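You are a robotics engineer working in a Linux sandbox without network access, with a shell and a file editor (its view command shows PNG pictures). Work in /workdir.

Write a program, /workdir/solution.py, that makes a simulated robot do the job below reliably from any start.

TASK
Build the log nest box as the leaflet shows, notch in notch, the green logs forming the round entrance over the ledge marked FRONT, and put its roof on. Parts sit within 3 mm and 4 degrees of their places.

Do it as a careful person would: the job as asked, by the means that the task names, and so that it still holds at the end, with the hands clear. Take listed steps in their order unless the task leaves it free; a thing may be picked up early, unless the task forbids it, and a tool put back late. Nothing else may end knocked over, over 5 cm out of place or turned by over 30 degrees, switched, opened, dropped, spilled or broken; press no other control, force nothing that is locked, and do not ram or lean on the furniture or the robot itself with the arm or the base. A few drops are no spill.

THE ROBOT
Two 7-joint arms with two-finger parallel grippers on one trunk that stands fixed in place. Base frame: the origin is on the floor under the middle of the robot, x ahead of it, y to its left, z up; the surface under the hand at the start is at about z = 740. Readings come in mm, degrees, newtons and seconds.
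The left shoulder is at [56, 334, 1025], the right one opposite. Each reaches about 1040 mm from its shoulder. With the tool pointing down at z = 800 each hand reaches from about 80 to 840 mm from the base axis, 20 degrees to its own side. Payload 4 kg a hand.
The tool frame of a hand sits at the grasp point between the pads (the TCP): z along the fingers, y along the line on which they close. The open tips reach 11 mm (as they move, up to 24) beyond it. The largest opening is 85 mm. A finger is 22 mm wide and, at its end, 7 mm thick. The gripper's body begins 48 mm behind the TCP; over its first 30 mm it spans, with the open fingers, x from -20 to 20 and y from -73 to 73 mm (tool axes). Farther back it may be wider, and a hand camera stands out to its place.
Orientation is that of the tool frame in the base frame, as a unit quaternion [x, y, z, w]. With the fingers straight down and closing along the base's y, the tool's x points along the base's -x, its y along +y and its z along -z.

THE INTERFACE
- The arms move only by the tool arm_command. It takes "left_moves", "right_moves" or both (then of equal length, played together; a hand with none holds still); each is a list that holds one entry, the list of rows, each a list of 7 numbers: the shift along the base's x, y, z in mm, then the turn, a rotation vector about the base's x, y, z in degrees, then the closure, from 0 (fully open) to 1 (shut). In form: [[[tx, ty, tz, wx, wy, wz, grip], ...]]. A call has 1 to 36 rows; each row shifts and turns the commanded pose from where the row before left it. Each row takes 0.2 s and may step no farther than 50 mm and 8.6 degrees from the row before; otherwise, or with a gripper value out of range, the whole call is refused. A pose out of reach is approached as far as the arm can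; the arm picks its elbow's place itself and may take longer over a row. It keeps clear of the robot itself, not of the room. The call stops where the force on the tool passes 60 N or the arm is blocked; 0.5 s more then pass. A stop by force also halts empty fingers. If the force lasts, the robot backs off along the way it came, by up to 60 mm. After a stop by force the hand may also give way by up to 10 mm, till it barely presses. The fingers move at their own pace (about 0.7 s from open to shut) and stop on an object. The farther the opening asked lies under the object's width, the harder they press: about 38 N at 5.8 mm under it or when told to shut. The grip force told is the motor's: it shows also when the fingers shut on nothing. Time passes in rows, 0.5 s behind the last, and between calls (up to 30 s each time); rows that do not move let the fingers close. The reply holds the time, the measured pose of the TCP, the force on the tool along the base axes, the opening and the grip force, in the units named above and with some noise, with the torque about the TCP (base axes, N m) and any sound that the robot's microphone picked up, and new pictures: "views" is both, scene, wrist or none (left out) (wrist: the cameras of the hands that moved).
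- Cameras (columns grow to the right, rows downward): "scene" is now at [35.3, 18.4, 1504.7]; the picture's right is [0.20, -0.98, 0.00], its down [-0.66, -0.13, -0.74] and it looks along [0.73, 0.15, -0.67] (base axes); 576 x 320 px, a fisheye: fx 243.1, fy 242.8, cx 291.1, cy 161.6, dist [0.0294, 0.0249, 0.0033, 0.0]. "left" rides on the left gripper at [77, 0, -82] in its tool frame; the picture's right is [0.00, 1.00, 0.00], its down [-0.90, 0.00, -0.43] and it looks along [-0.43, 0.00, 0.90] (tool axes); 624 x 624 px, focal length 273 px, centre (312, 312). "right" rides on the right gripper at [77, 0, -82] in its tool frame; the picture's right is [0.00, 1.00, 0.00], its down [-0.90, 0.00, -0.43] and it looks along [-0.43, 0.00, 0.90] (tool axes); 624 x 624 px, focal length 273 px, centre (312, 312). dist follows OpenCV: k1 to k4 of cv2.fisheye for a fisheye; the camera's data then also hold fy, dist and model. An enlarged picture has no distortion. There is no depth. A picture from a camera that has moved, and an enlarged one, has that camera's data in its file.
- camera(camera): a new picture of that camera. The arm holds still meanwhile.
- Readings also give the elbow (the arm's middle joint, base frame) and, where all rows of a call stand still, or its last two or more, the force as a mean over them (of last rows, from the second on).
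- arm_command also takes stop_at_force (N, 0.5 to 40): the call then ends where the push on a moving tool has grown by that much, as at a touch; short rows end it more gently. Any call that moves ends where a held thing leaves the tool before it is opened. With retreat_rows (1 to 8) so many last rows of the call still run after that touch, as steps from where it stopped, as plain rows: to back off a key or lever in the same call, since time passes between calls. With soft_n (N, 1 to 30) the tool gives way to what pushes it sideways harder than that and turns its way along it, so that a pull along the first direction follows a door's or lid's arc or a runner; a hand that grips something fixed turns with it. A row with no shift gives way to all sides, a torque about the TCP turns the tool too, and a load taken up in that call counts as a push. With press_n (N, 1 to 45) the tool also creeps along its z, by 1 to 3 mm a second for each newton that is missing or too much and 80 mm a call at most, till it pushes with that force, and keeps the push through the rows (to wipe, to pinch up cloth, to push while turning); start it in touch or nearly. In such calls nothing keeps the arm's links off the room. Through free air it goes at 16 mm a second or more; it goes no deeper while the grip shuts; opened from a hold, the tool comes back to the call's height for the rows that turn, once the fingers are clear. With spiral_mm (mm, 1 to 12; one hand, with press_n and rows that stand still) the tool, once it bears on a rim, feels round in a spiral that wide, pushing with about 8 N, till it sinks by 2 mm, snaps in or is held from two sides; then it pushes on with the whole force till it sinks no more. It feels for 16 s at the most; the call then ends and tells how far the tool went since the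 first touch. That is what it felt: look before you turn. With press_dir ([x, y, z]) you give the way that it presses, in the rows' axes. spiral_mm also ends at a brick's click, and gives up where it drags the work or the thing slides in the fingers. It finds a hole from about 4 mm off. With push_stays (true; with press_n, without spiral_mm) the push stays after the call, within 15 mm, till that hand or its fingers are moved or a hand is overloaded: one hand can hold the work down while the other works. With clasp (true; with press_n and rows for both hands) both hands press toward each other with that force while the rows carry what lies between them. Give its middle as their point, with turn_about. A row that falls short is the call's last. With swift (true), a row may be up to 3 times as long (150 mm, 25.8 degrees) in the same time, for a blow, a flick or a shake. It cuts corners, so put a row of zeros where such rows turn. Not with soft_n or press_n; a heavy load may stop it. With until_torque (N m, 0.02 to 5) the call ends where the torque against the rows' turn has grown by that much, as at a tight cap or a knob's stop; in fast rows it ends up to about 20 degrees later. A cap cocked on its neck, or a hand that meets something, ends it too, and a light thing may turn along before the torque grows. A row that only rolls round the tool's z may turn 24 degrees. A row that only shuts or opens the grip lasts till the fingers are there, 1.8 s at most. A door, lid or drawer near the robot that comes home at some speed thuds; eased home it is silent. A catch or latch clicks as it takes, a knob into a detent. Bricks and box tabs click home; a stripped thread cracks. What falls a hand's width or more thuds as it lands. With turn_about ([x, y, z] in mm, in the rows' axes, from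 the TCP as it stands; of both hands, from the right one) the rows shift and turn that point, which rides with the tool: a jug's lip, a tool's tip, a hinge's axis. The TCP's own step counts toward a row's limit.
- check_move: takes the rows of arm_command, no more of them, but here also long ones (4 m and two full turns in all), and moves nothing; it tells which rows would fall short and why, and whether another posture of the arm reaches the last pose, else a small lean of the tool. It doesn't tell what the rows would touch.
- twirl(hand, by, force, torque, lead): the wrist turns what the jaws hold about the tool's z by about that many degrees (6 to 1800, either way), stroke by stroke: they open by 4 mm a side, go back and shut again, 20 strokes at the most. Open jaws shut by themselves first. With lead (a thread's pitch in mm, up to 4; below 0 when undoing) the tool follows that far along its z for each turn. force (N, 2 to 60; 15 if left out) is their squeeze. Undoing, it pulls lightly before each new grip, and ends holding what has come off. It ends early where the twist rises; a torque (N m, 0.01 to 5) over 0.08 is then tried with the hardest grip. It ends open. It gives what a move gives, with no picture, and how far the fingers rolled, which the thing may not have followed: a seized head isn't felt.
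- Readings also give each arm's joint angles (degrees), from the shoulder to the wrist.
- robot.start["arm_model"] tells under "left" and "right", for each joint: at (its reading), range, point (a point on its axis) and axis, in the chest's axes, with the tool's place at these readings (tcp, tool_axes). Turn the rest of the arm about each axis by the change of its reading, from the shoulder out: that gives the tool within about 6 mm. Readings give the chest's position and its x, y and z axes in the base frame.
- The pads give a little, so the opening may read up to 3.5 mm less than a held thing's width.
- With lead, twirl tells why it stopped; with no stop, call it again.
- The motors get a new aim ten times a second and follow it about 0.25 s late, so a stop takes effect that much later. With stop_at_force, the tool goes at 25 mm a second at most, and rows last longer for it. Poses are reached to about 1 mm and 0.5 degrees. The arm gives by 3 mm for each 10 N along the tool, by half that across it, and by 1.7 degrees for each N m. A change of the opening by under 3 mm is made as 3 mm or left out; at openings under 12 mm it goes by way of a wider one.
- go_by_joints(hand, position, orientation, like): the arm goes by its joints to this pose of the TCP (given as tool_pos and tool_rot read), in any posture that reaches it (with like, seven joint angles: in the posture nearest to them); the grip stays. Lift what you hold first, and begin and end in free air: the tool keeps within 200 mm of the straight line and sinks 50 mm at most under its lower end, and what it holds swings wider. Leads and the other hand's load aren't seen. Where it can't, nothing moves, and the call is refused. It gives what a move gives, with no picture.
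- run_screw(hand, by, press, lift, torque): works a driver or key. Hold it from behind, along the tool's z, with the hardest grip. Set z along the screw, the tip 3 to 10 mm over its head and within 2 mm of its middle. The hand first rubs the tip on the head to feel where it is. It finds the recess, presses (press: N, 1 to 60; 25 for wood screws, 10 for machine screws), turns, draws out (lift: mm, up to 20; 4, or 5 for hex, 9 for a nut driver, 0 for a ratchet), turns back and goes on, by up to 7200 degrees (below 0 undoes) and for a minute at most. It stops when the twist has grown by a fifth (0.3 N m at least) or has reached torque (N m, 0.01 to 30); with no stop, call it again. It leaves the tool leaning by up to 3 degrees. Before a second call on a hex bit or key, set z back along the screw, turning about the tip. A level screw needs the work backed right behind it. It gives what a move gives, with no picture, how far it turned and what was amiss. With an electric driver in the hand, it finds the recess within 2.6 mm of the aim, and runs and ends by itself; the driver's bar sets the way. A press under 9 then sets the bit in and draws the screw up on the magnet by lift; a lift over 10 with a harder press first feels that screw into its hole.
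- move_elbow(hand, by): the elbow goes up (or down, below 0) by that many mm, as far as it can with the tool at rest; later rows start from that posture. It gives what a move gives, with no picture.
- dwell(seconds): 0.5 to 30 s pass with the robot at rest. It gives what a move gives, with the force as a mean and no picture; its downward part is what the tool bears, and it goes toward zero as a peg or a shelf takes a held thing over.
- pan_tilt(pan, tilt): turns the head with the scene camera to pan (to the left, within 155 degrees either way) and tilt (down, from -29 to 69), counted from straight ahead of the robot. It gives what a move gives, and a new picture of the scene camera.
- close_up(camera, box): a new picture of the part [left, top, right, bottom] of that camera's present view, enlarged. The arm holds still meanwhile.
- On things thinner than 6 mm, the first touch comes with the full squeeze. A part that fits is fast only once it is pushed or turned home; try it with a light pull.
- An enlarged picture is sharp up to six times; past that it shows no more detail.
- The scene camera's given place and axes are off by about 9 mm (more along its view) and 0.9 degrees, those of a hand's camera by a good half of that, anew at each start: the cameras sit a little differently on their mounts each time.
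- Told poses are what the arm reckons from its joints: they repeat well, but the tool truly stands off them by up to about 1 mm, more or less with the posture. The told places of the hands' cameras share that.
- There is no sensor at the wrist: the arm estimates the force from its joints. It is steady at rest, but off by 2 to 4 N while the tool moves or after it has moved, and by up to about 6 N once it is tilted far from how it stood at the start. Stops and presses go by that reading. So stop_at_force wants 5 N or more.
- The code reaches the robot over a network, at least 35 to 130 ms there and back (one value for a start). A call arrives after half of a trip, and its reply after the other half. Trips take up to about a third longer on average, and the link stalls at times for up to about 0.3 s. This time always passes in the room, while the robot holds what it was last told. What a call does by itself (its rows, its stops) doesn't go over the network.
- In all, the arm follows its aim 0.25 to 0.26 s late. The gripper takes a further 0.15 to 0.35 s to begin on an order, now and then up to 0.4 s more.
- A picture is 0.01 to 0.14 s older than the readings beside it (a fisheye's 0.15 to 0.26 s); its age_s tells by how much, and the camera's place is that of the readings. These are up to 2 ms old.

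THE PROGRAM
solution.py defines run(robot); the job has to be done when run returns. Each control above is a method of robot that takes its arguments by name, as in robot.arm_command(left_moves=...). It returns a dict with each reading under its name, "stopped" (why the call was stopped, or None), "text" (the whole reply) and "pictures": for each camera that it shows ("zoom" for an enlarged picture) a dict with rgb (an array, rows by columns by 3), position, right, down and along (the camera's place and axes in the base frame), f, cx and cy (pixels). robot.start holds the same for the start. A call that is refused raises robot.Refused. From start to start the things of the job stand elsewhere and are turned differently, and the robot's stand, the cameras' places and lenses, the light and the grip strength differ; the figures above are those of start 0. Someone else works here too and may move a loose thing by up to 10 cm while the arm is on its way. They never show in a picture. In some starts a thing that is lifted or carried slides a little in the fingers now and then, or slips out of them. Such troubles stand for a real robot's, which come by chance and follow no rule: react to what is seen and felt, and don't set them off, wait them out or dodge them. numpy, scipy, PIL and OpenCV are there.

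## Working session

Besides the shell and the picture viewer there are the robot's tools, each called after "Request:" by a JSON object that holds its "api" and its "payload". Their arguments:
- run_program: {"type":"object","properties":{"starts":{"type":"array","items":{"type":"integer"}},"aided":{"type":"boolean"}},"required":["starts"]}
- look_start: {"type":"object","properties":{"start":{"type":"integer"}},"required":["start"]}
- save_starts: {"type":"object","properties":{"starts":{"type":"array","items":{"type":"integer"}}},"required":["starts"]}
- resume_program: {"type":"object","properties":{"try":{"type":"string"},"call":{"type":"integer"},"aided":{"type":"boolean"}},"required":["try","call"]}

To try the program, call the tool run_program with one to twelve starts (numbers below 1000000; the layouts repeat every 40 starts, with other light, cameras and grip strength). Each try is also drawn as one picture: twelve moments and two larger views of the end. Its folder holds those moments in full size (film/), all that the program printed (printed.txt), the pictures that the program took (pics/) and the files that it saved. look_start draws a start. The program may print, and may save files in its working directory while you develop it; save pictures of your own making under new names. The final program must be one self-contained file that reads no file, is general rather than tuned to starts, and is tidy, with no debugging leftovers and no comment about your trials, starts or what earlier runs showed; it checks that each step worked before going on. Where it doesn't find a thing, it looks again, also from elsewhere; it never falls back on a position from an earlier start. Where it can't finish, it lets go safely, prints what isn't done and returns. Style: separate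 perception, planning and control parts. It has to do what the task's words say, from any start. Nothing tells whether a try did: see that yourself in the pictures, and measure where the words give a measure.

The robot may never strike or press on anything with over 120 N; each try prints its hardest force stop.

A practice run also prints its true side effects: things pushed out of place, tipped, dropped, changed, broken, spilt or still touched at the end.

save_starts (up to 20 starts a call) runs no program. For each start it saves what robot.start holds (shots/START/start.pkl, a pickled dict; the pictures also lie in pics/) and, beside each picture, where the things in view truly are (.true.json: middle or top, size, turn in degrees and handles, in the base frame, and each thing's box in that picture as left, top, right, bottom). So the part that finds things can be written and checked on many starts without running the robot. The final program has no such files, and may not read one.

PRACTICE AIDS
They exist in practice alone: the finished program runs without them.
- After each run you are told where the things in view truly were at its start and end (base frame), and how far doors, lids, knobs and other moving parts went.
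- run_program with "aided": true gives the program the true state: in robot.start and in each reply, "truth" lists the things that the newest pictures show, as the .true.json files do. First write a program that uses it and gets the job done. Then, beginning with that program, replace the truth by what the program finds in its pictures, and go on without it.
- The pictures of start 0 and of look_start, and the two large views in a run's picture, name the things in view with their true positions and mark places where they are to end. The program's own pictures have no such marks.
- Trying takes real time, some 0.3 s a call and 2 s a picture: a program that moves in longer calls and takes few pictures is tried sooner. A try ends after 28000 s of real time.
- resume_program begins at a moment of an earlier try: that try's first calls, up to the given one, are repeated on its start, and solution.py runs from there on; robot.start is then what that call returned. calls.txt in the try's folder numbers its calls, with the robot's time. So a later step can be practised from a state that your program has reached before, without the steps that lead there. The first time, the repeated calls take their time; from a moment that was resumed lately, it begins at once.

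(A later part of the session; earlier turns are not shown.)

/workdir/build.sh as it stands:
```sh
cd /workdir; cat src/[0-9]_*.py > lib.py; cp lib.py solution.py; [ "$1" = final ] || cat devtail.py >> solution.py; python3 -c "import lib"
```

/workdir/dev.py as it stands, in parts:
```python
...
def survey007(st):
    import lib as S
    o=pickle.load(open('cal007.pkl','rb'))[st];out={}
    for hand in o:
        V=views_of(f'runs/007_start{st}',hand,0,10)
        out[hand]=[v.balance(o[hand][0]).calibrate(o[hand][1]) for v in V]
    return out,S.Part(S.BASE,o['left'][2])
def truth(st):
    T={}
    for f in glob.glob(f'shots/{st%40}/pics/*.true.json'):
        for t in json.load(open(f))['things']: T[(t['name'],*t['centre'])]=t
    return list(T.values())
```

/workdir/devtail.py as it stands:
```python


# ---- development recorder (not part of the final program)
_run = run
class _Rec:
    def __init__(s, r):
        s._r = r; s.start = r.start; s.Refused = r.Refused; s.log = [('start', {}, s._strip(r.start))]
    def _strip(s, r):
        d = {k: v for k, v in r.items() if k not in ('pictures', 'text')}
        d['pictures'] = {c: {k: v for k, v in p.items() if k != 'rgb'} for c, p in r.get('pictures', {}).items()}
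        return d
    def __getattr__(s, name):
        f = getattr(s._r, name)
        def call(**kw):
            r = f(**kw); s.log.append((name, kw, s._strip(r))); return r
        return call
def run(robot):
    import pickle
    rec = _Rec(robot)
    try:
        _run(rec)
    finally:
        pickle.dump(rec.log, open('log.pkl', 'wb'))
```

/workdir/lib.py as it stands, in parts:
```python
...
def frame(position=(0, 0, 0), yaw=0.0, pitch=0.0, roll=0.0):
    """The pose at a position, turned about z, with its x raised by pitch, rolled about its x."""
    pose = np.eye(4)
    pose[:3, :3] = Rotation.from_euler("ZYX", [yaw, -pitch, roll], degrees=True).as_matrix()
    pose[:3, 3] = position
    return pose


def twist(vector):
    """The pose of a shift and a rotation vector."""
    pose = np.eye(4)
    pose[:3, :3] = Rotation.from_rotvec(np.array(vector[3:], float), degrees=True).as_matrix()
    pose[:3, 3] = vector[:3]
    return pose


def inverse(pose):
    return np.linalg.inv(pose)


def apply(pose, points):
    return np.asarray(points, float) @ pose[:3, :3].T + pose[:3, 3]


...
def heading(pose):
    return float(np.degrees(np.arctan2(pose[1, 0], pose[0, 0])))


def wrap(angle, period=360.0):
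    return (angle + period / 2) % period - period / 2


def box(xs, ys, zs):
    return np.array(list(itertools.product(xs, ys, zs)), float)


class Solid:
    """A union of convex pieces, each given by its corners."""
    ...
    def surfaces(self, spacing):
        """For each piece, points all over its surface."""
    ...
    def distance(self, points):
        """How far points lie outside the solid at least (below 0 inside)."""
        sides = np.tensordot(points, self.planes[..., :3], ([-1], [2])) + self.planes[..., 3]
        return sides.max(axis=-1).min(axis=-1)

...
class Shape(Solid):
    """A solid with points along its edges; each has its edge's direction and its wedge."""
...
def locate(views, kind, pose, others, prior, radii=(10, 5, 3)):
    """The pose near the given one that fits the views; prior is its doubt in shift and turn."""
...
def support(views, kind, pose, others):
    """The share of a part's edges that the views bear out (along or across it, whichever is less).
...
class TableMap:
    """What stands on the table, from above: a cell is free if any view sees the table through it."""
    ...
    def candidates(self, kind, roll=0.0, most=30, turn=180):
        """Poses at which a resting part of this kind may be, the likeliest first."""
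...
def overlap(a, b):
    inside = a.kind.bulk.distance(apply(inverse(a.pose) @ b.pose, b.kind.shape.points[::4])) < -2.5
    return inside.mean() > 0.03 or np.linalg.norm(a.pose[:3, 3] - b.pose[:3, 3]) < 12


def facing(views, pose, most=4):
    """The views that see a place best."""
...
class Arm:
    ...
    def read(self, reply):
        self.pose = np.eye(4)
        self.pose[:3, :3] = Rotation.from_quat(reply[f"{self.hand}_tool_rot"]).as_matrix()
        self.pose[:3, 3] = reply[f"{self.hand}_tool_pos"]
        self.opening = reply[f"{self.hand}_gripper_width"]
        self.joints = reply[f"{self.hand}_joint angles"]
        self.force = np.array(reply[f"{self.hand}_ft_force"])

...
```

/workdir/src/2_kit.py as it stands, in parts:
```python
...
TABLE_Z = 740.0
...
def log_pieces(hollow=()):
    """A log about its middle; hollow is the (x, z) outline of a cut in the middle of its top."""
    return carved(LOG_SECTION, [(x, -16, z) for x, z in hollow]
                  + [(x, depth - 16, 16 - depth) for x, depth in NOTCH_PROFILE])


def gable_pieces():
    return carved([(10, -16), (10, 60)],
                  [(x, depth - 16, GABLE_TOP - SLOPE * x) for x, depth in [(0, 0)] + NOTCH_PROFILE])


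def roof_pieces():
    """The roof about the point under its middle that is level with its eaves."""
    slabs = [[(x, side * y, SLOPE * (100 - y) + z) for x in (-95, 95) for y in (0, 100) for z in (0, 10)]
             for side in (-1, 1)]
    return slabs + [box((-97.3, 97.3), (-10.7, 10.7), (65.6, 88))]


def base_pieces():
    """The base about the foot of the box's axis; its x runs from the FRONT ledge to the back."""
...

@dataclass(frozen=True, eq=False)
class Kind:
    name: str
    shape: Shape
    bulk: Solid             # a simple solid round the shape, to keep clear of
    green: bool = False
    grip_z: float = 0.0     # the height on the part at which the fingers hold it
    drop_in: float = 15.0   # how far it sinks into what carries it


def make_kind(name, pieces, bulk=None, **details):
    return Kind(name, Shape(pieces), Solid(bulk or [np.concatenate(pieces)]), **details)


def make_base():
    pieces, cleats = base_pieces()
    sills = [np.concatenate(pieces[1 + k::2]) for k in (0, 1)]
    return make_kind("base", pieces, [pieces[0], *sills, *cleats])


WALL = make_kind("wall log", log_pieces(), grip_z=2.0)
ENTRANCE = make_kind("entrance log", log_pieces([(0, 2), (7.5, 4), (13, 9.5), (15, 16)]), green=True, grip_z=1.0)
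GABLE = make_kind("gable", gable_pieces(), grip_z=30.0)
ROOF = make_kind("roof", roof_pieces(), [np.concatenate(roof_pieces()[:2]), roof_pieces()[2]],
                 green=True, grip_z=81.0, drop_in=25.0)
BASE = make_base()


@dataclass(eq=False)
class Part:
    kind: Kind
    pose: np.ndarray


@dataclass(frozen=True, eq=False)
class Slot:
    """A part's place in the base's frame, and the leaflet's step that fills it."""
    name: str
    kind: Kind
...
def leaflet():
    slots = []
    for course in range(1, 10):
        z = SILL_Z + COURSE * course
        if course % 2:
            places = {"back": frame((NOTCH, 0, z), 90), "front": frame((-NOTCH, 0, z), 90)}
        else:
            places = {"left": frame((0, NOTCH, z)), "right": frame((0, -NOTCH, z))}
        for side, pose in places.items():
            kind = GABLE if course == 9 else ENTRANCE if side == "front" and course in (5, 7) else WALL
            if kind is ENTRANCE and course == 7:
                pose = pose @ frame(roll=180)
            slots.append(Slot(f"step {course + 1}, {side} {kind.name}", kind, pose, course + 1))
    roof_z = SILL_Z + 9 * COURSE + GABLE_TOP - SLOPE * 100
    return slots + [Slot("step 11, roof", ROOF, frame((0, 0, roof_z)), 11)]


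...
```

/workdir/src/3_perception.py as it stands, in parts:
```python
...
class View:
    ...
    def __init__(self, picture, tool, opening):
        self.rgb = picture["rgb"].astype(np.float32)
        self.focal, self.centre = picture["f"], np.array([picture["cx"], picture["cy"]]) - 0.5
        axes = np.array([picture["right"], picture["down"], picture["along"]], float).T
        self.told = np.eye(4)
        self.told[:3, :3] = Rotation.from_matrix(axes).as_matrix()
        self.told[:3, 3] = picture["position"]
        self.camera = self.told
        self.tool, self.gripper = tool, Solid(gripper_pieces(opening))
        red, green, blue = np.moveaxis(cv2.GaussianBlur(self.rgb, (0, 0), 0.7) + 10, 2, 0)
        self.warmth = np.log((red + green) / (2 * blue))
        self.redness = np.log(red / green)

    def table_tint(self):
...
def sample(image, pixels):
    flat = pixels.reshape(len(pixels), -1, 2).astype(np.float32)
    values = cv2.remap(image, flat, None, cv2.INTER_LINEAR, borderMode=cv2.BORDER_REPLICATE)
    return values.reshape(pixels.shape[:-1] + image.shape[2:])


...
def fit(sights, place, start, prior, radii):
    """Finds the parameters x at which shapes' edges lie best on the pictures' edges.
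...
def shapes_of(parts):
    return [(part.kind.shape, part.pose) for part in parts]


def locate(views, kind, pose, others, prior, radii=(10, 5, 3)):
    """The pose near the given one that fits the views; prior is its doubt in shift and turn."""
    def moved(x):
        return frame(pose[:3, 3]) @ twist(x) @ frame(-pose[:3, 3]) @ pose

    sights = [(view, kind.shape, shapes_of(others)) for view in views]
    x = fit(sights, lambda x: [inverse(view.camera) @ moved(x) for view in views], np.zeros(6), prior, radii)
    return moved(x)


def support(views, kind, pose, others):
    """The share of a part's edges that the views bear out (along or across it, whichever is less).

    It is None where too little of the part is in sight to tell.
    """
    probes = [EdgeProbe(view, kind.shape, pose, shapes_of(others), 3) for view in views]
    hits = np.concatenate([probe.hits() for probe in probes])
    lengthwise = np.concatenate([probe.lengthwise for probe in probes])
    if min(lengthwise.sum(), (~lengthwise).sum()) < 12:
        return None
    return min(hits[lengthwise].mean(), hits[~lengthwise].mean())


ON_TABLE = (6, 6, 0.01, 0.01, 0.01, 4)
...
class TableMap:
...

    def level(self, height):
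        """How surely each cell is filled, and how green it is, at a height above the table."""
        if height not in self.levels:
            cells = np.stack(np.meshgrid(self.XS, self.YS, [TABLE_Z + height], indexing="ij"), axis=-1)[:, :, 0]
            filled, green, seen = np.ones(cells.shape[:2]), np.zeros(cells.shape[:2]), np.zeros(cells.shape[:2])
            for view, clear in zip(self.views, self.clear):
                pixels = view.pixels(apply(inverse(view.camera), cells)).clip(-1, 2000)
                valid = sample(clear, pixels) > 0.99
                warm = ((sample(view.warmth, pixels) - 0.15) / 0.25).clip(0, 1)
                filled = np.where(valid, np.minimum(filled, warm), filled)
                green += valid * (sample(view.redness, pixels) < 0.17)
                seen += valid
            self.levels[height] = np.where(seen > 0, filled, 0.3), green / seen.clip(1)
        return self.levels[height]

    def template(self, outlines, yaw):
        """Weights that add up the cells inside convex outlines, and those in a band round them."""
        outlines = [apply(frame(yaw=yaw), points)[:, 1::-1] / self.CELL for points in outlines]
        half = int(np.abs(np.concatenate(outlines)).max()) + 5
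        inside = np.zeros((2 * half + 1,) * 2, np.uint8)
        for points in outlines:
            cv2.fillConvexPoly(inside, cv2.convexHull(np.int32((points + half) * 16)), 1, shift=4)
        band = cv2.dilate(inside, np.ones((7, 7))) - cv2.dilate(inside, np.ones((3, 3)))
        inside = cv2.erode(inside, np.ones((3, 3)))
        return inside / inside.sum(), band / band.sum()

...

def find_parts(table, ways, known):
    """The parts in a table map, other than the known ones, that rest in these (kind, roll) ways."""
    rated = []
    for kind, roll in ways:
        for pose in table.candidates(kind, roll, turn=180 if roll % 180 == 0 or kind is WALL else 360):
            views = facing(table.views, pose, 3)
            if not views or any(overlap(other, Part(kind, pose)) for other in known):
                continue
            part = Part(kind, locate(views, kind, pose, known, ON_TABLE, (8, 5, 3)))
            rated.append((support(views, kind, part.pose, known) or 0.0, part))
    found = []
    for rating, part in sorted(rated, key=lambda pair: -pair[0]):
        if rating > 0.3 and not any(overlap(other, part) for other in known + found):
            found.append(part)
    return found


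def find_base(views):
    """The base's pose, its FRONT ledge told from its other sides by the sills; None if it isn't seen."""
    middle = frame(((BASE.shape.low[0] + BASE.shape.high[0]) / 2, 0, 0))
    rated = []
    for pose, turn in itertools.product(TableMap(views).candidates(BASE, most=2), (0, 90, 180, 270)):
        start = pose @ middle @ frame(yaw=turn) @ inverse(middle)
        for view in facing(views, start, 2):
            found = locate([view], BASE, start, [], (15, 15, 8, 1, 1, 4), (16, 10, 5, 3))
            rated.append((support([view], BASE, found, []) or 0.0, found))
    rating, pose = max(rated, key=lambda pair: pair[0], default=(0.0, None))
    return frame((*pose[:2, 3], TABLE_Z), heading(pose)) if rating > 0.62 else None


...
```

View /workdir/pics/a.png

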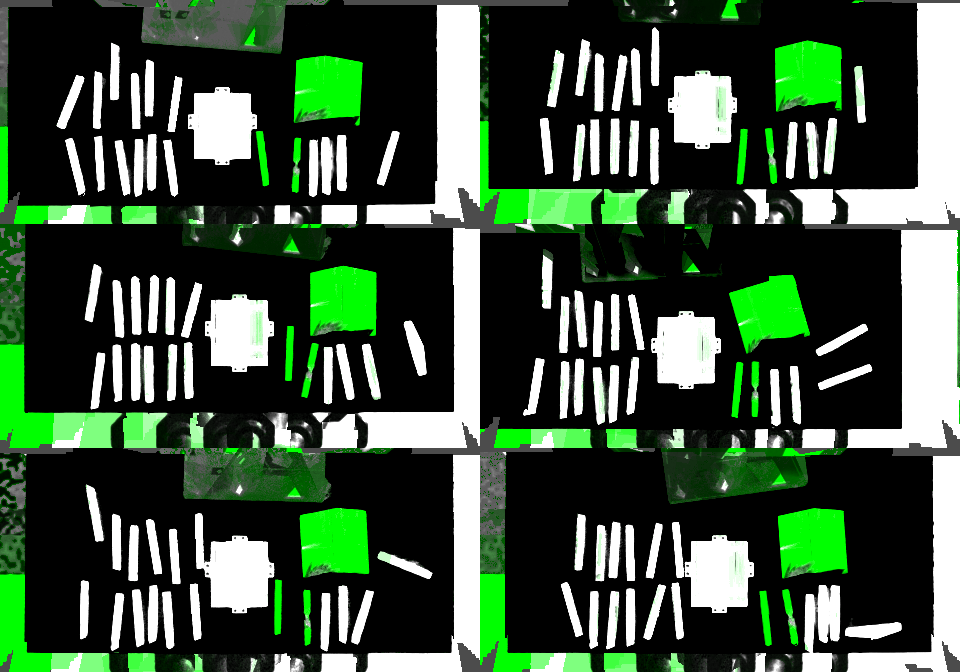

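```bash
cd /workdir; python3 - <<'E'
s=open('src/2_kit.py').read()
s=s.replace('''ENTRANCE = make_kind("entrance log", log_pieces([(0, 2), (7.5, 4), (13, 9.5), (15, 16)]), green=True, grip_z=1.0)
''','''ENTRANCE_PIECES = log_pieces([(0, 2), (7.5, 4), (13, 9.5), (15, 16)])
HOLE_UP = make_kind("green log, hole up", ENTRANCE_PIECES, green=True, grip_z=1.0)
HOLE_DOWN = make_kind("green log, hole down", [np.multiply(piece, (1, 1, -1)) for piece in ENTRANCE_PIECES],
                      green=True, grip_z=2.0)
''')
s=s.replace('''            kind = GABLE if course == 9 else ENTRANCE if side == "front" and course in (5, 7) else WALL
            if kind is ENTRANCE and course == 7:
                pose = pose @ frame(roll=180)
''','''            kind = GABLE if course == 9 else {("front", 5): HOLE_UP, ("front", 7): HOLE_DOWN}.get((side, course), WALL)
''')
open('src/2_kit.py','w').write(s)
E
sh build.sh; cat > t6.py <<'E'
from dev import *; import lib as S, time,sys
for st in map(int,sys.argv[1:]):
    V,base=survey007(st);V=V['left']+V['right']
    t=time.time();M=S.TableMap(V);T=truth(st);rated=[]
    for kind in (S.WALL,S.HOLE_UP,S.HOLE_DOWN,S.GABLE,S.ROOF):
        for pose in M.candidates(kind):
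            views=S.facing(V,pose,3)
            if not views or S.overlap(base,S.Part(kind,pose)): continue
            p=S.locate(views,kind,pose,[base],S.ON_TABLE,(8,5,3))
            rated.append((S.support(views,kind,p,[base]) or 0,S.Part(kind,p)))
    rated.sort(key=lambda r:-r[0]);found=[];txt=[]
    for r,p in rated:
        o=any(S.overlap(q,p) for q in found)
        if not o and r>.3: found.append(p)
        d=min(T,key=lambda t:np.hypot(*(p.pose[:2,3]-t['centre'][:2])))
        e=p.pose[:2,3]-d['centre'][:2]
        if r>.2 and (not o or p.kind.green or r>.45): txt.append('%s%s %.2f'%('x' if o else '',p.kind.name[-4:],r)+(' (%.1f,%.1f,%.0f)'%(*e,S.wrap(S.heading(p.pose)-d['yaw'],180)) if np.hypot(*e)<9 else ' @%d,%d'%tuple(p.pose[:2,3])))
    print(st,len(rated),len(found),'%.1fs'%(time.time()-t),'; '.join(txt))
E
python3 t6.py 41 43 48
```

```text
41 79 22 7.7s able 0.89 @555,-446; roof 0.85 @752,-266;  log 0.84 (0.1,1.7,0);  log 0.84 (0.0,2.2,0); able 0.83 @543,-306;  log 0.83 (-0.4,1.1,-0); x log 0.83 (-0.4,1.1,-0);  log 0.82 (-0.2,1.9,0);  log 0.81 (-0.1,1.6,-0);  log 0.81 (-0.3,1.5,-0);  log 0.81 (-0.4,1.9,0);  log 0.80 (0.5,1.7,0);  log 0.80 (-0.1,1.3,0); down 0.79 (1.7,1.5,0);  log 0.74 (-0.1,2.2,-0); xe up 0.71 (1.6,1.4,0); e up 0.70 (1.5,0.9,0);  log 0.68 (1.4,1.1,1);  log 0.65 (0.3,1.8,-0); xdown 0.65 (1.6,0.9,0);  log 0.62 (1.1,1.6,1); xable 0.60 (1.9,0.4,1); xable 0.56 (0.6,1.6,0);  log 0.54 (-0.2,3.1,0); xable 0.54 (-0.5,2.5,0); xable 0.53 (0.2,2.6,-0); xable 0.53 (1.5,1.1,1); xable 0.53 (0.4,1.6,-0); xable 0.53 (0.9,2.3,0); xable 0.51 (0.9,2.4,0); xable 0.49 (0.7,1.1,0); x log 0.49 @680,198; x log 0.48 @599,423; xable 0.47 (0.7,2.3,0); x log 0.46 @694,425;  log 0.44 @843,-603; xe up 0.44 @765,-178; xdown 0.43 @765,-178; xdown 0.43 @629,-173; down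 0.40 @564,706; xe up 0.38 @564,707; xe up 0.37 @629,-173;  log 0.31 @406,-468; xdown 0.29 @476,706; xdown 0.27 @838,-289; xe up 0.24 @686,-307; xe up 0.23 @846,-252; e up 0.23 @471,707; xe up 0.22 @842,-289; xdown 0.22 @739,-357; xe up 0.22 @756,-358; xdown 0.22 @756,-358; xe up 0.21 @739,-357; xdown 0.21 @847,-252
43 77 22 8.1s roof 0.86 @789,-311; able 0.82 @588,-396;  log 0.82 (0.4,-0.4,0); e up 0.81 (1.3,1.9,-0);  log 0.80 (2.3,-0.1,0);  log 0.78 (0.7,0.9,0);  log 0.77 (2.3,-1.3,0); x log 0.77 (2.3,-1.3,0); xdown 0.76 (1.3,1.9,-0);  log 0.76 (1.7,0.4,0); able 0.76 @657,-524;  log 0.74 (0.5,0.9,1);  log 0.74 (1.6,-0.5,-0); down 0.72 (1.4,0.8,0);  log 0.68 (1.6,0.7,-0); xe up 0.67 (1.4,0.7,0);  log 0.67 (1.4,1.6,0); able 0.65 (-0.1,0.6,-1);  log 0.64 (2.0,-0.2,-0);  log 0.60 (0.7,0.3,0);  log 0.60 (1.3,-0.2,-0); xable 0.57 (1.5,1.1,-0); xable 0.56 (0.2,0.7,1); able 0.55 (0.5,-0.7,-0); x log 0.55 (0.5,-1.4,-0); xable 0.55 (2.8,0.8,-0); xable 0.52 (1.7,0.2,0); xable 0.52 (2.4,1.6,0); xable 0.48 (1.6,0.1,-0); x log 0.47 (-0.1,0.6,-1); xable 0.46 (2.1,0.7,0); x log 0.45 @652,309;  log 0.44 @1002,-730; xdown 0.37 @780,-402; down 0.35 @581,655;  log 0.35 @753,-654; xe up 0.35 @780,-402; xe up 0.33 @686,-218; xdown 0.32 @684,-218; xdown 0.32 @656,730; xdown 0.31 @798,-402; xe up 0.31 @581,655; xe up 0.30 @798,-402; xdown 0.29 @780,-220; able 0.28 @381,-49; xe up 0.28 @780,-220; xe up 0.28 @797,-219; xdown 0.25 @797,-218; xe up 0.24 @883,-330; able 0.23 @353,-52; xe up 0.23 @656,716; xdown 0.22 @883,-330; xroof 0.22 @855,-312;  log 0.21 @456,-438
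48 85 23 8.3s able 0.84 @487,-460;  log 0.82 (0.3,-0.8,-0); x log 0.82 (0.3,-0.8,-0); roof 0.82 @740,-280;  log 0.81 (0.4,-0.4,-1);  log 0.80 (0.2,-0.5,0);  log 0.79 (-0.1,-0.8,-0);  log 0.79 (0.6,0.1,0); e up 0.78 (1.0,0.3,1); xdown 0.77 (1.0,0.3,1);  log 0.77 (1.8,0.7,0);  log 0.77 (0.5,-0.4,0);  log 0.77 (-0.0,-0.2,0); able 0.74 @536,-347; down 0.70 (0.6,0.5,1);  log 0.68 (1.2,1.1,0);  log 0.67 (-0.1,-1.3,-0);  log 0.65 (0.1,-0.2,-0); xe up 0.64 (0.7,0.4,1); xable 0.63 (2.2,1.1,0);  log 0.63 (0.7,-0.2,1);  log 0.63 (0.7,-0.3,-0);  log 0.62 (1.0,-0.4,-0); xable 0.61 (0.2,-1.0,-1); xable 0.58 (0.5,-0.4,-0); xable 0.57 (1.1,-0.8,0); xable 0.56 (0.1,-1.0,-0); xable 0.55 (0.6,-0.2,0); xable 0.54 (-0.3,0.4,-0); xable 0.52 (-0.2,0.1,-0); xable 0.51 (-1.2,0.4,0); xable 0.51 (0.5,0.3,-0); xable 0.49 (1.3,-0.1,0); x log 0.49 @473,-268; down 0.44 @639,729; xdown 0.38 @742,-188; xdown 0.38 @565,653;  log 0.36 @406,-470; xe up 0.36 @743,-188; xe up 0.36 @605,-201;  log 0.36 @923,-652; xe up 0.34 @565,654; xdown 0.34 @604,-201; e up 0.32 @513,654; xe up 0.32 @738,-372; xdown 0.31 @395,653; xdown 0.30 @738,-372; xdown 0.30 @510,653; xe up 0.29 @639,716; xe up 0.29 @394,653; xe up 0.26 @829,-293; xdown 0.25 @829,-292; xroof 0.23 @743,-301; xdown 0.22 @832,-254; xe up 0.21 @833,-254; xroof 0.21 @811,-274; roof 0.20 @625,712; able 0.20 @379,-178
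```

```bash
cd /workdir; python3 - <<'E'
import pickle,numpy as np
st=pickle.load(open('shots/0/start.pkl','rb'))
for h in ('left','right'): print(h,st['arm_model'][h]['range'])
from dev import *
L=pickle.load(open('runs/007_start43/log.pkl','rb'))
for n,kw,r in L[1:]:
    h='left' if 'left_moves' in kw else 'right'
    print(h[0],len(kw[h+'_moves'][0]),round(r['time_s'],1),np.array(r[h+'_tool_pos']).round(),np.array(r[h+'_joint angles']).round(),np.array(r[h+'_elbow']).round(),np.array(r[h+'_ft_force']))
E
```

```text
left [[-175.0, 175.0], [-126.0, 126.0], [-175.0, 175.0], [2.0, 145.0], [-175.0, 175.0], [-117.0, 117.0], [-175.0, 175.0]]
right [[-175.0, 175.0], [-126.0, 126.0], [-175.0, 175.0], [2.0, 145.0], [-175.0, 175.0], [-117.0, 117.0], [-175.0, 175.0]]
l 27 6.0 [ 450.  420. 1031.] [-36.  16. -31.  93.   9.  73.   4.] [ 148.  403. 1430.] [ 0.9 -0.3 -0.2]
r 27 11.9 [ 450. -420. 1030.] [-24.  14. -13.  94.   3.  72.  10.] [ 152. -376. 1433.] [0.  1.4 0. ]
l 5 13.5 [ 527.  460. 1001.] [-42.  20. -32.  96.   9.  52.   9.] [ 159.  428. 1422.] [ 0.1 -0.3 -0.1]
l 7 15.6 [ 697.  400. 1001.] [-20.  40. -27.  63.  18.  66.  -4.] [ 308.  428. 1350.] [-0.9 -1.6  0.6]
l 8 17.8 [ 697.  190. 1001.] [  4.  41. -22.  60.  21.  68. -25.] [ 333.  318. 1344.] [ 0.8 -0.7  0.6]
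l 7 19.8 [ 527.  260. 1001.] [-11.  17. -27.  99.  15.  52. -22.] [ 176.  359. 1428.] [ 0.7  0.1 -0.3]
l 8 22.0 [ 527.   50. 1001.] [ 19.  28. -27.  83.  26.  62. -52.] [ 248.  272. 1397.] [ 0.7  0.9 -1.6]
l 13 26.3 [701.  59. 890.] [  2.  63. -49.  46.  32.  74.  47.] [ 434.  322. 1218.] [-1.4 -1.8  0.4]
l 9 28.7 [684. 156. 891.] [-32.  70. -68.  72.  22.  51.  66.] [ 391.  544. 1173.] [ 0.5 -2.6 -0.1]
l 12 31.6 [665.  39. 891.] [ 10.  50. -30.  66.  24.  55.   0.] [ 378.  281. 1296.] [-1.   1.1  0.6]
l 10 34.2 [608.  -0. 890.] [ 40.  39.   1.  89.  34.  33. -65.] [ 266.  163. 1351.] [ 1.3 -0.5 -0.5]
l 10 36.8 [ 590. -102.  890.] [  64.   65.   19.   44.   28.   78. -102.] [ 234.  -10. 1202.] [ 0.7  0.4 -0.6]
l 20 42.0 [ 449.  421. 1030.] [-12.  14.   2.  93.  -1.  73.  14.] [ 158.  357. 1433.] [ 0.8  0.2 -0.8]
r 5 43.7 [ 527. -460. 1001.] [-28.  17. -13.  97.  -1.  52.  17.] [ 167. -394. 1427.] [-0.6  0.9 -0.5]
r 7 45.8 [ 697. -400. 1000.] [-13.  38. -12.  64.   6.  64.   3.] [ 309. -394. 1358.] [-1.7 -0.4 -0.2]
r 8 48.0 [ 697. -189. 1001.] [ 10.  39.  -8.  60.  10.  66. -19.] [ 323. -289. 1351.] [-0.8  0.4  0.6]
r 7 49.9 [ 526. -260. 1001.] [  2.  15. -10. 100.   7.  50. -15.] [ 169. -331. 1431.] [0.2 0.9 1. ]
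r 8 52.1 [ 527.  -49. 1000.] [ 28.  26. -13.  84.  17.  60. -46.] [ 227. -249. 1402.] [-1.8 -0.9  1.9]
r 12 56.3 [591. 101. 890.] [  62.   64.   14.   45.   33.   78. -104.] [ 242.    3. 1207.] [-0.5 -1.1  0. ]
r 9 58.7 [667.  38. 890.] [ 37.  63.  -1.  33.  16.  81. -80.] [ 361. -108. 1218.] [-0.7 -0.9  0.4]
r 10 61.3 [609.  -0. 891.] [ 39.  39.  -1.  89.  37.  34. -68.] [ 269. -166. 1351.] [-1.   0.8 -0.2]
r 10 63.8 [667. -39. 890.] [  9.  51. -33.  65.  27.  56.  -0.] [ 383. -288. 1291.] [-0.6  0.9  0.2]
r 8 66.0 [702. -60. 889.] [  3.  63. -45.  45.  28.  73.  49.] [ 432. -316. 1222.] [-1.4  1.1  0.6]
r 15 70.2 [ 449. -420. 1030.] [-37.  16. -32.  93.   9.  73.   4.] [ 146. -404. 1430.] [0.7 0.2 0.6]
```

```bash
cd /workdir; python3 - <<'E'
s=open('src/3_perception.py').read()
a=s.index('def locate');b=s.index('def support')
s=s[:a]+'''def locate(views, kind, pose, others, prior, radii=(10, 5, 3)):
    """The pose near the given one that fits the views.

    prior is its doubt in shift and turn: along the part, across it and upward.
    """
    axes = frame(pose[:3, 3], heading(pose))

    def moved(x):
        return axes @ twist(x) @ inverse(axes) @ pose

    sights = [(view, kind.shape, shapes_of(others)) for view in views]
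    x = fit(sights, lambda x: [inverse(view.camera) @ moved(x) for view in views], np.zeros(6), prior, radii)
    return moved(x)


'''+s[b:]
a=s.index('    def level(self');b=s.index('    def template')
s=s[:a]+'''    def probe(self, points):
        """How surely each point is filled (nan where no view sees it), and how green it is."""
        filled, green, seen = np.full(points.shape[:-1], np.nan), 0.0, 0
        for view, clear in zip(self.views, self.clear):
            pixels = view.pixels(apply(inverse(view.camera), points)).clip(-1, 2000)
            valid = sample(clear, pixels) > 0.99
            warm = ((sample(view.warmth, pixels) - 0.15) / 0.25).clip(0, 1)
            filled = np.fmin(filled, np.where(valid, warm, np.nan))
            green = green + valid * (sample(view.redness, pixels) < 0.17)
            seen = seen + valid
        return filled, green / np.maximum(seen, 1)

    def level(self, height):
        if height not in self.levels:
            cells = np.stack(np.meshgrid(self.XS, self.YS, [TABLE_Z + height], indexing="ij"), axis=-1)[:, :, 0]
            filled, green = self.probe(cells)
            self.levels[height] = np.nan_to_num(filled, nan=0.3), green
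        return self.levels[height]

    def top(self):
        """The space over the table top, as far as the views show it."""
        free = cv2.morphologyEx(np.uint8(self.level(0)[0] < 0.05), cv2.MORPH_OPEN, np.ones((9, 9)))
        _, labels, stats, _ = cv2.connectedComponentsWithStats(free)
        i, j = np.nonzero(labels == 1 + stats[1:, cv2.CC_STAT_AREA].argmax())
        corners = cv2.boxPoints(cv2.minAreaRect(np.float32([self.XS[i], self.YS[j]]).T))
        return Solid([[(x, y, z) for x, y in corners for z in (0, 2 * TABLE_Z)]])

    def hollowness(self, part):
        """The share of a part's inside through which the table is seen."""
        filled = self.probe(apply(part.pose, part.kind.core))[0]
        return 1 - np.nan_to_num(filled, nan=1.0).mean()

'''+s[b:]
a=s.index('def find_parts');b=s.index('def find_base')
s=s[:a]+'''def find_parts(table, kinds, known, top):
    """The parts of these kinds that stand on the table top, other than the known ones."""
    rated = []
    for kind in kinds:
        for pose in table.candidates(kind):
            part, views = Part(kind, pose), facing(table.views, pose, 3)
            if (not views or top.distance(pose[:3, 3]) > 0 or table.hollowness(part) > 0.3
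                    or any(overlap(other, part) for other in known)):
                continue
            part.pose = locate(views, kind, pose, known, ON_TABLE, (8, 5, 3))
            rated.append(((support(views, kind, part.pose, known) or 0.0) - 5 * table.hollowness(part), part))
    found = []
    for rating, part in sorted(rated, key=lambda pair: -pair[0]):
        if rating > 0.4 and not any(overlap(other, part) for other in known + found):
            found.append(part)
    return found


'''+s[b:]
open('src/3_perception.py','w').write(s)

s=open('src/2_kit.py').read()
a=s.index('@dataclass(frozen=True, eq=False)\nclass Kind');b=s.index('@dataclass(eq=False)\nclass Part')
s=s[:a]+'''class Kind:
    """A kind of part, and how it is held."""

    def __init__(self, name, pieces, bulk=None, green=False, tip_z=-9.0, offsets=(0, -14, 14, -27, 27),
                 width=17.9, drop_in=15.0):
        self.name, self.green = name, green
        self.shape = Shape(pieces)
        self.bulk = Solid(bulk or [np.concatenate(pieces)])     # a simple solid round it, to keep clear of
        self.skin = np.concatenate(self.bulk.surfaces(7.0))
        grid = box(*(np.arange(low + 2, high, (high - low) / 24) for low, high in zip(self.shape.low, self.shape.high)))
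        around = [self.shape.distance(grid + step) < 0.01 for step in np.vstack([2 * np.eye(3), -2 * np.eye(3)])]
        self.core = grid[np.all(around, axis=0)]                # points well inside it
        self.tip_z = tip_z          # how low on it the fingertips come
        self.offsets = offsets      # where along it the fingers may take it
        self.width = width          # the opening that the gripper reads on it
        self.drop_in = drop_in      # how far it sinks into what carries it


def make_base():
    pieces, cleats = base_pieces()
    sills = [np.concatenate(pieces[1 + k::2]) for k in (0, 1)]
    return Kind("base", pieces, [pieces[0], *sills, *cleats])


ENTRANCE_PIECES = log_pieces([(0, 2), (7.5, 4), (13, 9.5), (15, 16)])
WALL = Kind("wall log", log_pieces())
HOLE_UP = Kind("green log, hole up", ENTRANCE_PIECES, green=True, offsets=(-24, 24))
HOLE_DOWN = Kind("green log, hole down", [np.multiply(piece, (1, 1, -1)) for piece in ENTRANCE_PIECES],
                 green=True, offsets=(-24, 24))
GABLE = Kind("gable", gable_pieces(), tip_z=10.0, width=20.0)
ROOF = Kind("roof", roof_pieces(), [np.concatenate(roof_pieces()[:2]), roof_pieces()[2]],
            green=True, tip_z=70.0, offsets=(0, -12, 12), width=22.0, drop_in=62.0)
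KINDS = (WALL, HOLE_UP, HOLE_DOWN, GABLE, ROOF)
BASE = make_base()


'''+s[b:]
open('src/2_kit.py','w').write(s)
E
sh build.sh; cat > t6.py <<'E'
from dev import *; import lib as S, time,sys
out={}
for st in map(int,sys.argv[1:]):
    V,base=survey007(st);V=V['left']+V['right']
    t=time.time();M=S.TableMap(V);T=truth(st);rated=[];top=M.top()
    for kind in S.KINDS:
        for pose in M.candidates(kind):
            views=S.facing(V,pose,3)
            h0=M.hollowness(S.Part(kind,pose))
            if not views or S.overlap(base,S.Part(kind,pose)) or top.distance(pose[:3,3])>0 or h0>.3: continue
            p=S.locate(views,kind,pose,[base],S.ON_TABLE,(8,5,3));h=M.hollowness(S.Part(kind,p));su=S.support(views,kind,p,[base]) or 0
            rated.append((su-5*h,su,h,h0,S.Part(kind,p)))
    rated.sort(key=lambda r:-r[0]);found=[];txt=[]
    for r,su,h,h0,p in rated:
        o=any(S.overlap(q,p) for q in found)
        if not o and r>.4: found.append(p)
        dup=any(q.kind is p.kind and q is not p and np.linalg.norm(q.pose[:3,3]-p.pose[:3,3])<3 for q in found)
        if (r>.3 or (p.kind.green and su>.55)) and not dup and (o or p.kind is not S.WALL or r<.6): txt.append('%s%s %.2f/%.3f/%.2f'%('x' if o else '',p.kind.name[-4:],su,h,h0))
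    print(st,len(rated),[sum(p.kind is k for p in found) for k in S.KINDS],top.low[:2].round(),top.high[:2].round(),'%.1fs'%(time.time()-t),'; '.join(txt))
    out[st]=[(S.KINDS.index(p.kind),p.pose) for p in found],base.pose
pickle.dump(out,open('parts007.pkl','wb'))
E
python3 t6.py 41 42 43 44 46 48
```

```text
41 57 [14, 1, 1, 2, 1] [ 396. -597.] [1029.  699.] 7.3s able 0.89/0.000/0.00; able 0.83/0.000/0.02; roof 0.85/0.016/0.05; e up 0.70/0.002/0.05; down 0.79/0.041/0.06;  log 0.54/0.015/0.02; xdown 0.65/0.039/0.08; xable 0.53/0.018/0.02; x log 0.40/0.001/0.00;  log 0.31/0.000/0.04; xe up 0.71/0.082/0.10
42 54 [14, 1, 1, 2, 1] [ 456. -597.] [1029.  699.] 7.1s able 0.86/0.003/0.00; able 0.84/0.000/0.00; roof 0.85/0.011/0.03; e up 0.77/0.000/0.01; down 0.77/0.036/0.06;  log 0.75/0.051/0.06; xdown 0.69/0.039/0.05; xe up 0.71/0.060/0.09
43 56 [12, 1, 1, 2, 1] [ 450. -648.] [1029.  648.] 7.0s roof 0.86/0.008/0.03; able 0.82/0.002/0.00; e up 0.81/0.008/0.02; able 0.76/0.000/0.00;  log 0.60/0.000/0.00;  log 0.60/0.002/0.00;  log 0.55/0.001/0.00; down 0.72/0.038/0.04; xdown 0.76/0.058/0.07;  log 0.47/0.006/0.00;  log 0.74/0.069/0.06; xe up 0.67/0.066/0.07
44 56 [14, 1, 1, 2, 1] [ 399. -549.] [1029.  717.] 6.9s able 0.90/0.000/0.00; able 0.87/0.000/0.00; e up 0.79/0.000/0.02; roof 0.79/0.009/0.03; down 0.79/0.033/0.05; xable 0.60/0.013/0.03; xdown 0.67/0.029/0.06;  log 0.73/0.046/0.09; x log 0.47/0.013/0.02; x log 0.42/0.010/0.01; xe up 0.73/0.073/0.09; xdown 0.35/0.002/0.03
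46 54 [14, 1, 1, 2, 1] [ 408. -645.] [1029.  648.] 7.2s able 0.87/0.000/0.02; able 0.80/0.000/0.01; roof 0.85/0.011/0.05; e up 0.70/0.008/0.04; down 0.76/0.045/0.06; xable 0.61/0.024/0.02; xdown 0.62/0.041/0.07; x log 0.42/0.012/0.02; x log 0.46/0.022/0.02; xe up 0.66/0.075/0.09
48 56 [14, 1, 1, 2, 1] [ 408. -645.] [1029.  648.] 7.6s able 0.84/0.000/0.00; e up 0.78/0.000/0.02; roof 0.82/0.013/0.05; able 0.74/0.000/0.02; xdown 0.77/0.037/0.05; down 0.70/0.036/0.06; x log 0.49/0.011/0.02; x log 0.39/0.009/0.01; xe up 0.64/0.060/0.09
```

```bash
cd /workdir; cat > t7.py <<'E'
from dev import *; import lib as S, time,sys
P=pickle.load(open('parts007.pkl','rb'));ims=[]
for st in (42,44,46):
    V,base=survey007(st);V=V['left']+V['right'];M=S.TableMap(V)
    for k,pose in P[st][0]:
        p=S.Part(S.KINDS[k],pose)
        if M.hollowness(p)>.03 and k in (0,2) and len(ims)<8:
            pts=S.apply(pose,p.kind.core);best=None
            for v,c in zip(M.views,M.clear):
                px=v.pixels(S.apply(S.inverse(v.camera),pts)).clip(-1,2000)
                bad=(S.sample(c,px)>.99)[:,]&(S.sample(v.warmth,px)<.3)
                if best is None or bad.sum()>best[0]: best=(bad.sum(),v,px,bad)
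            n,v,px,bad=best;c=px.mean(0).astype(int).clip(60,563);print(st,k,v.name,n,len(pts))
            crop=v.rgb[c[1]-60:c[1]+60,c[0]-60:c[0]+60].astype(np.uint8);w=v.warmth[c[1]-60:c[1]+60,c[0]-60:c[0]+60]
            ims+= [cv2.resize(crop,None,fx=2.5,fy=2.5,interpolation=cv2.INTER_CUBIC),cv2.resize(np.dstack([(w*400).clip(0,255).astype(np.uint8)]*3),None,fx=2.5,fy=2.5)]
grid(ims,4)
E
python3 t7.py
```

```text
42 2 022_right.png 4 7247
42 0 025_right.png 473 7868
44 2 013_left.png 4 7247
44 0 033_right.png 524 7868
```

View /workdir/pics/a.png

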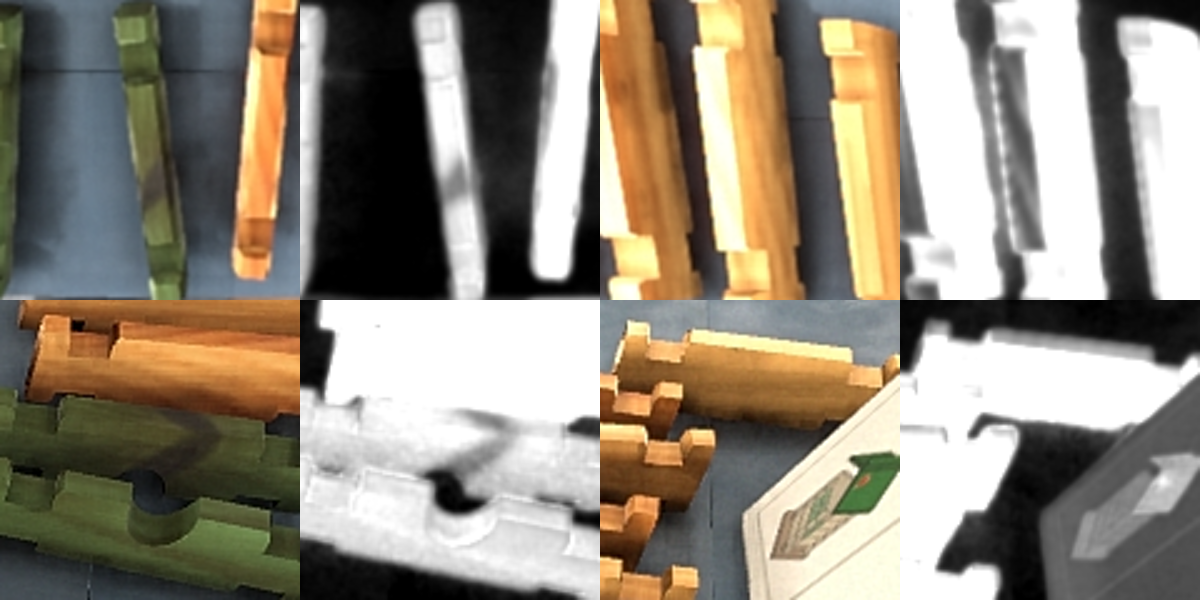

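```bash
cd /workdir; python3 - <<'E'
s=open('src/3_perception.py').read()
s=s.replace('''        self.warmth = np.log((red + green) / (2 * blue))
        self.redness = np.log(red / green)
''','''        glare = ((red - 235) / 25).clip(0, 1) * (green / red).clip(0, 1) ** 4
        self.warmth = np.log((red + green) / (2 * blue)) + 0.4 * glare
        self.redness = np.log(red / green) + 0.3 * glare
''')
s=s.replace('''        filled = self.probe(apply(part.pose, part.kind.core))[0]
        return 1 - np.nan_to_num(filled, nan=1.0).mean()
''','''        return (self.probe(apply(part.pose, part.kind.core))[0] < 0.15).mean()
''')
s=s.replace("- 5 * table.hollowness(part)","- 10 * table.hollowness(part)")
open('src/3_perception.py','w').write(s)
E
sh build.sh; sed -i 's/su-5\*h/su-10*h/' t6.py; python3 t6.py 41 42 43 44 46 48
```

```text
41 58 [14, 1, 1, 2, 1] [ 396. -597.] [1029.  699.] 8.2s able 0.89/0.000/0.00; roof 0.85/0.002/0.03; able 0.83/0.000/0.02; down 0.79/0.000/0.01; e up 0.70/0.000/0.03;  log 0.54/0.000/0.00; xable 0.53/0.008/0.01; x log 0.40/0.000/0.00; xe up 0.71/0.034/0.04; xable 0.56/0.020/0.03; xdown 0.65/0.032/0.06;  log 0.31/0.000/0.02
42 58 [14, 1, 1, 2, 1] [ 456. -597.] [1029.  696.] 7.7s able 0.89/0.000/0.00; roof 0.85/0.000/0.02; able 0.84/0.000/0.00; e up 0.77/0.000/0.00; down 0.77/0.000/0.02; xe up 0.71/0.019/0.03; xdown 0.69/0.033/0.04
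43 59 [14, 1, 1, 2, 1] [ 450. -648.] [1029.  648.] 7.7s roof 0.86/0.000/0.01; able 0.85/0.000/0.00; e up 0.81/0.001/0.01; able 0.76/0.000/0.00; down 0.72/0.000/0.00;  log 0.60/0.000/0.00;  log 0.55/0.000/0.00;  log 0.47/0.000/0.00; xe up 0.67/0.020/0.02; xdown 0.76/0.044/0.05
44 59 [14, 1, 1, 2, 1] [ 399. -549.] [1029.  717.] 7.5s able 0.90/0.000/0.00; able 0.87/0.000/0.00; down 0.79/0.000/0.00; e up 0.79/0.000/0.01; roof 0.79/0.000/0.02; xable 0.60/0.002/0.01; xdown 0.67/0.025/0.04; xe up 0.73/0.033/0.03; x log 0.47/0.008/0.01; x log 0.42/0.006/0.01; xdown 0.35/0.001/0.02
46 56 [14, 1, 1, 2, 1] [ 408. -645.] [1029.  648.] 8.1s able 0.87/0.000/0.02; roof 0.85/0.001/0.03; able 0.80/0.000/0.00; down 0.76/0.000/0.01; e up 0.70/0.000/0.02; xable 0.61/0.004/0.00; xe up 0.66/0.025/0.03; xdown 0.62/0.028/0.05; x log 0.42/0.010/0.02
48 58 [14, 1, 1, 2, 1] [ 408. -645.] [1029.  648.] 7.9s able 0.84/0.000/0.00; roof 0.82/0.000/0.03; e up 0.78/0.000/0.00; able 0.76/0.000/0.01; down 0.70/0.000/0.02; xdown 0.77/0.031/0.03; xe up 0.64/0.019/0.03; x log 0.49/0.008/0.01; x log 0.39/0.007/0.01
```

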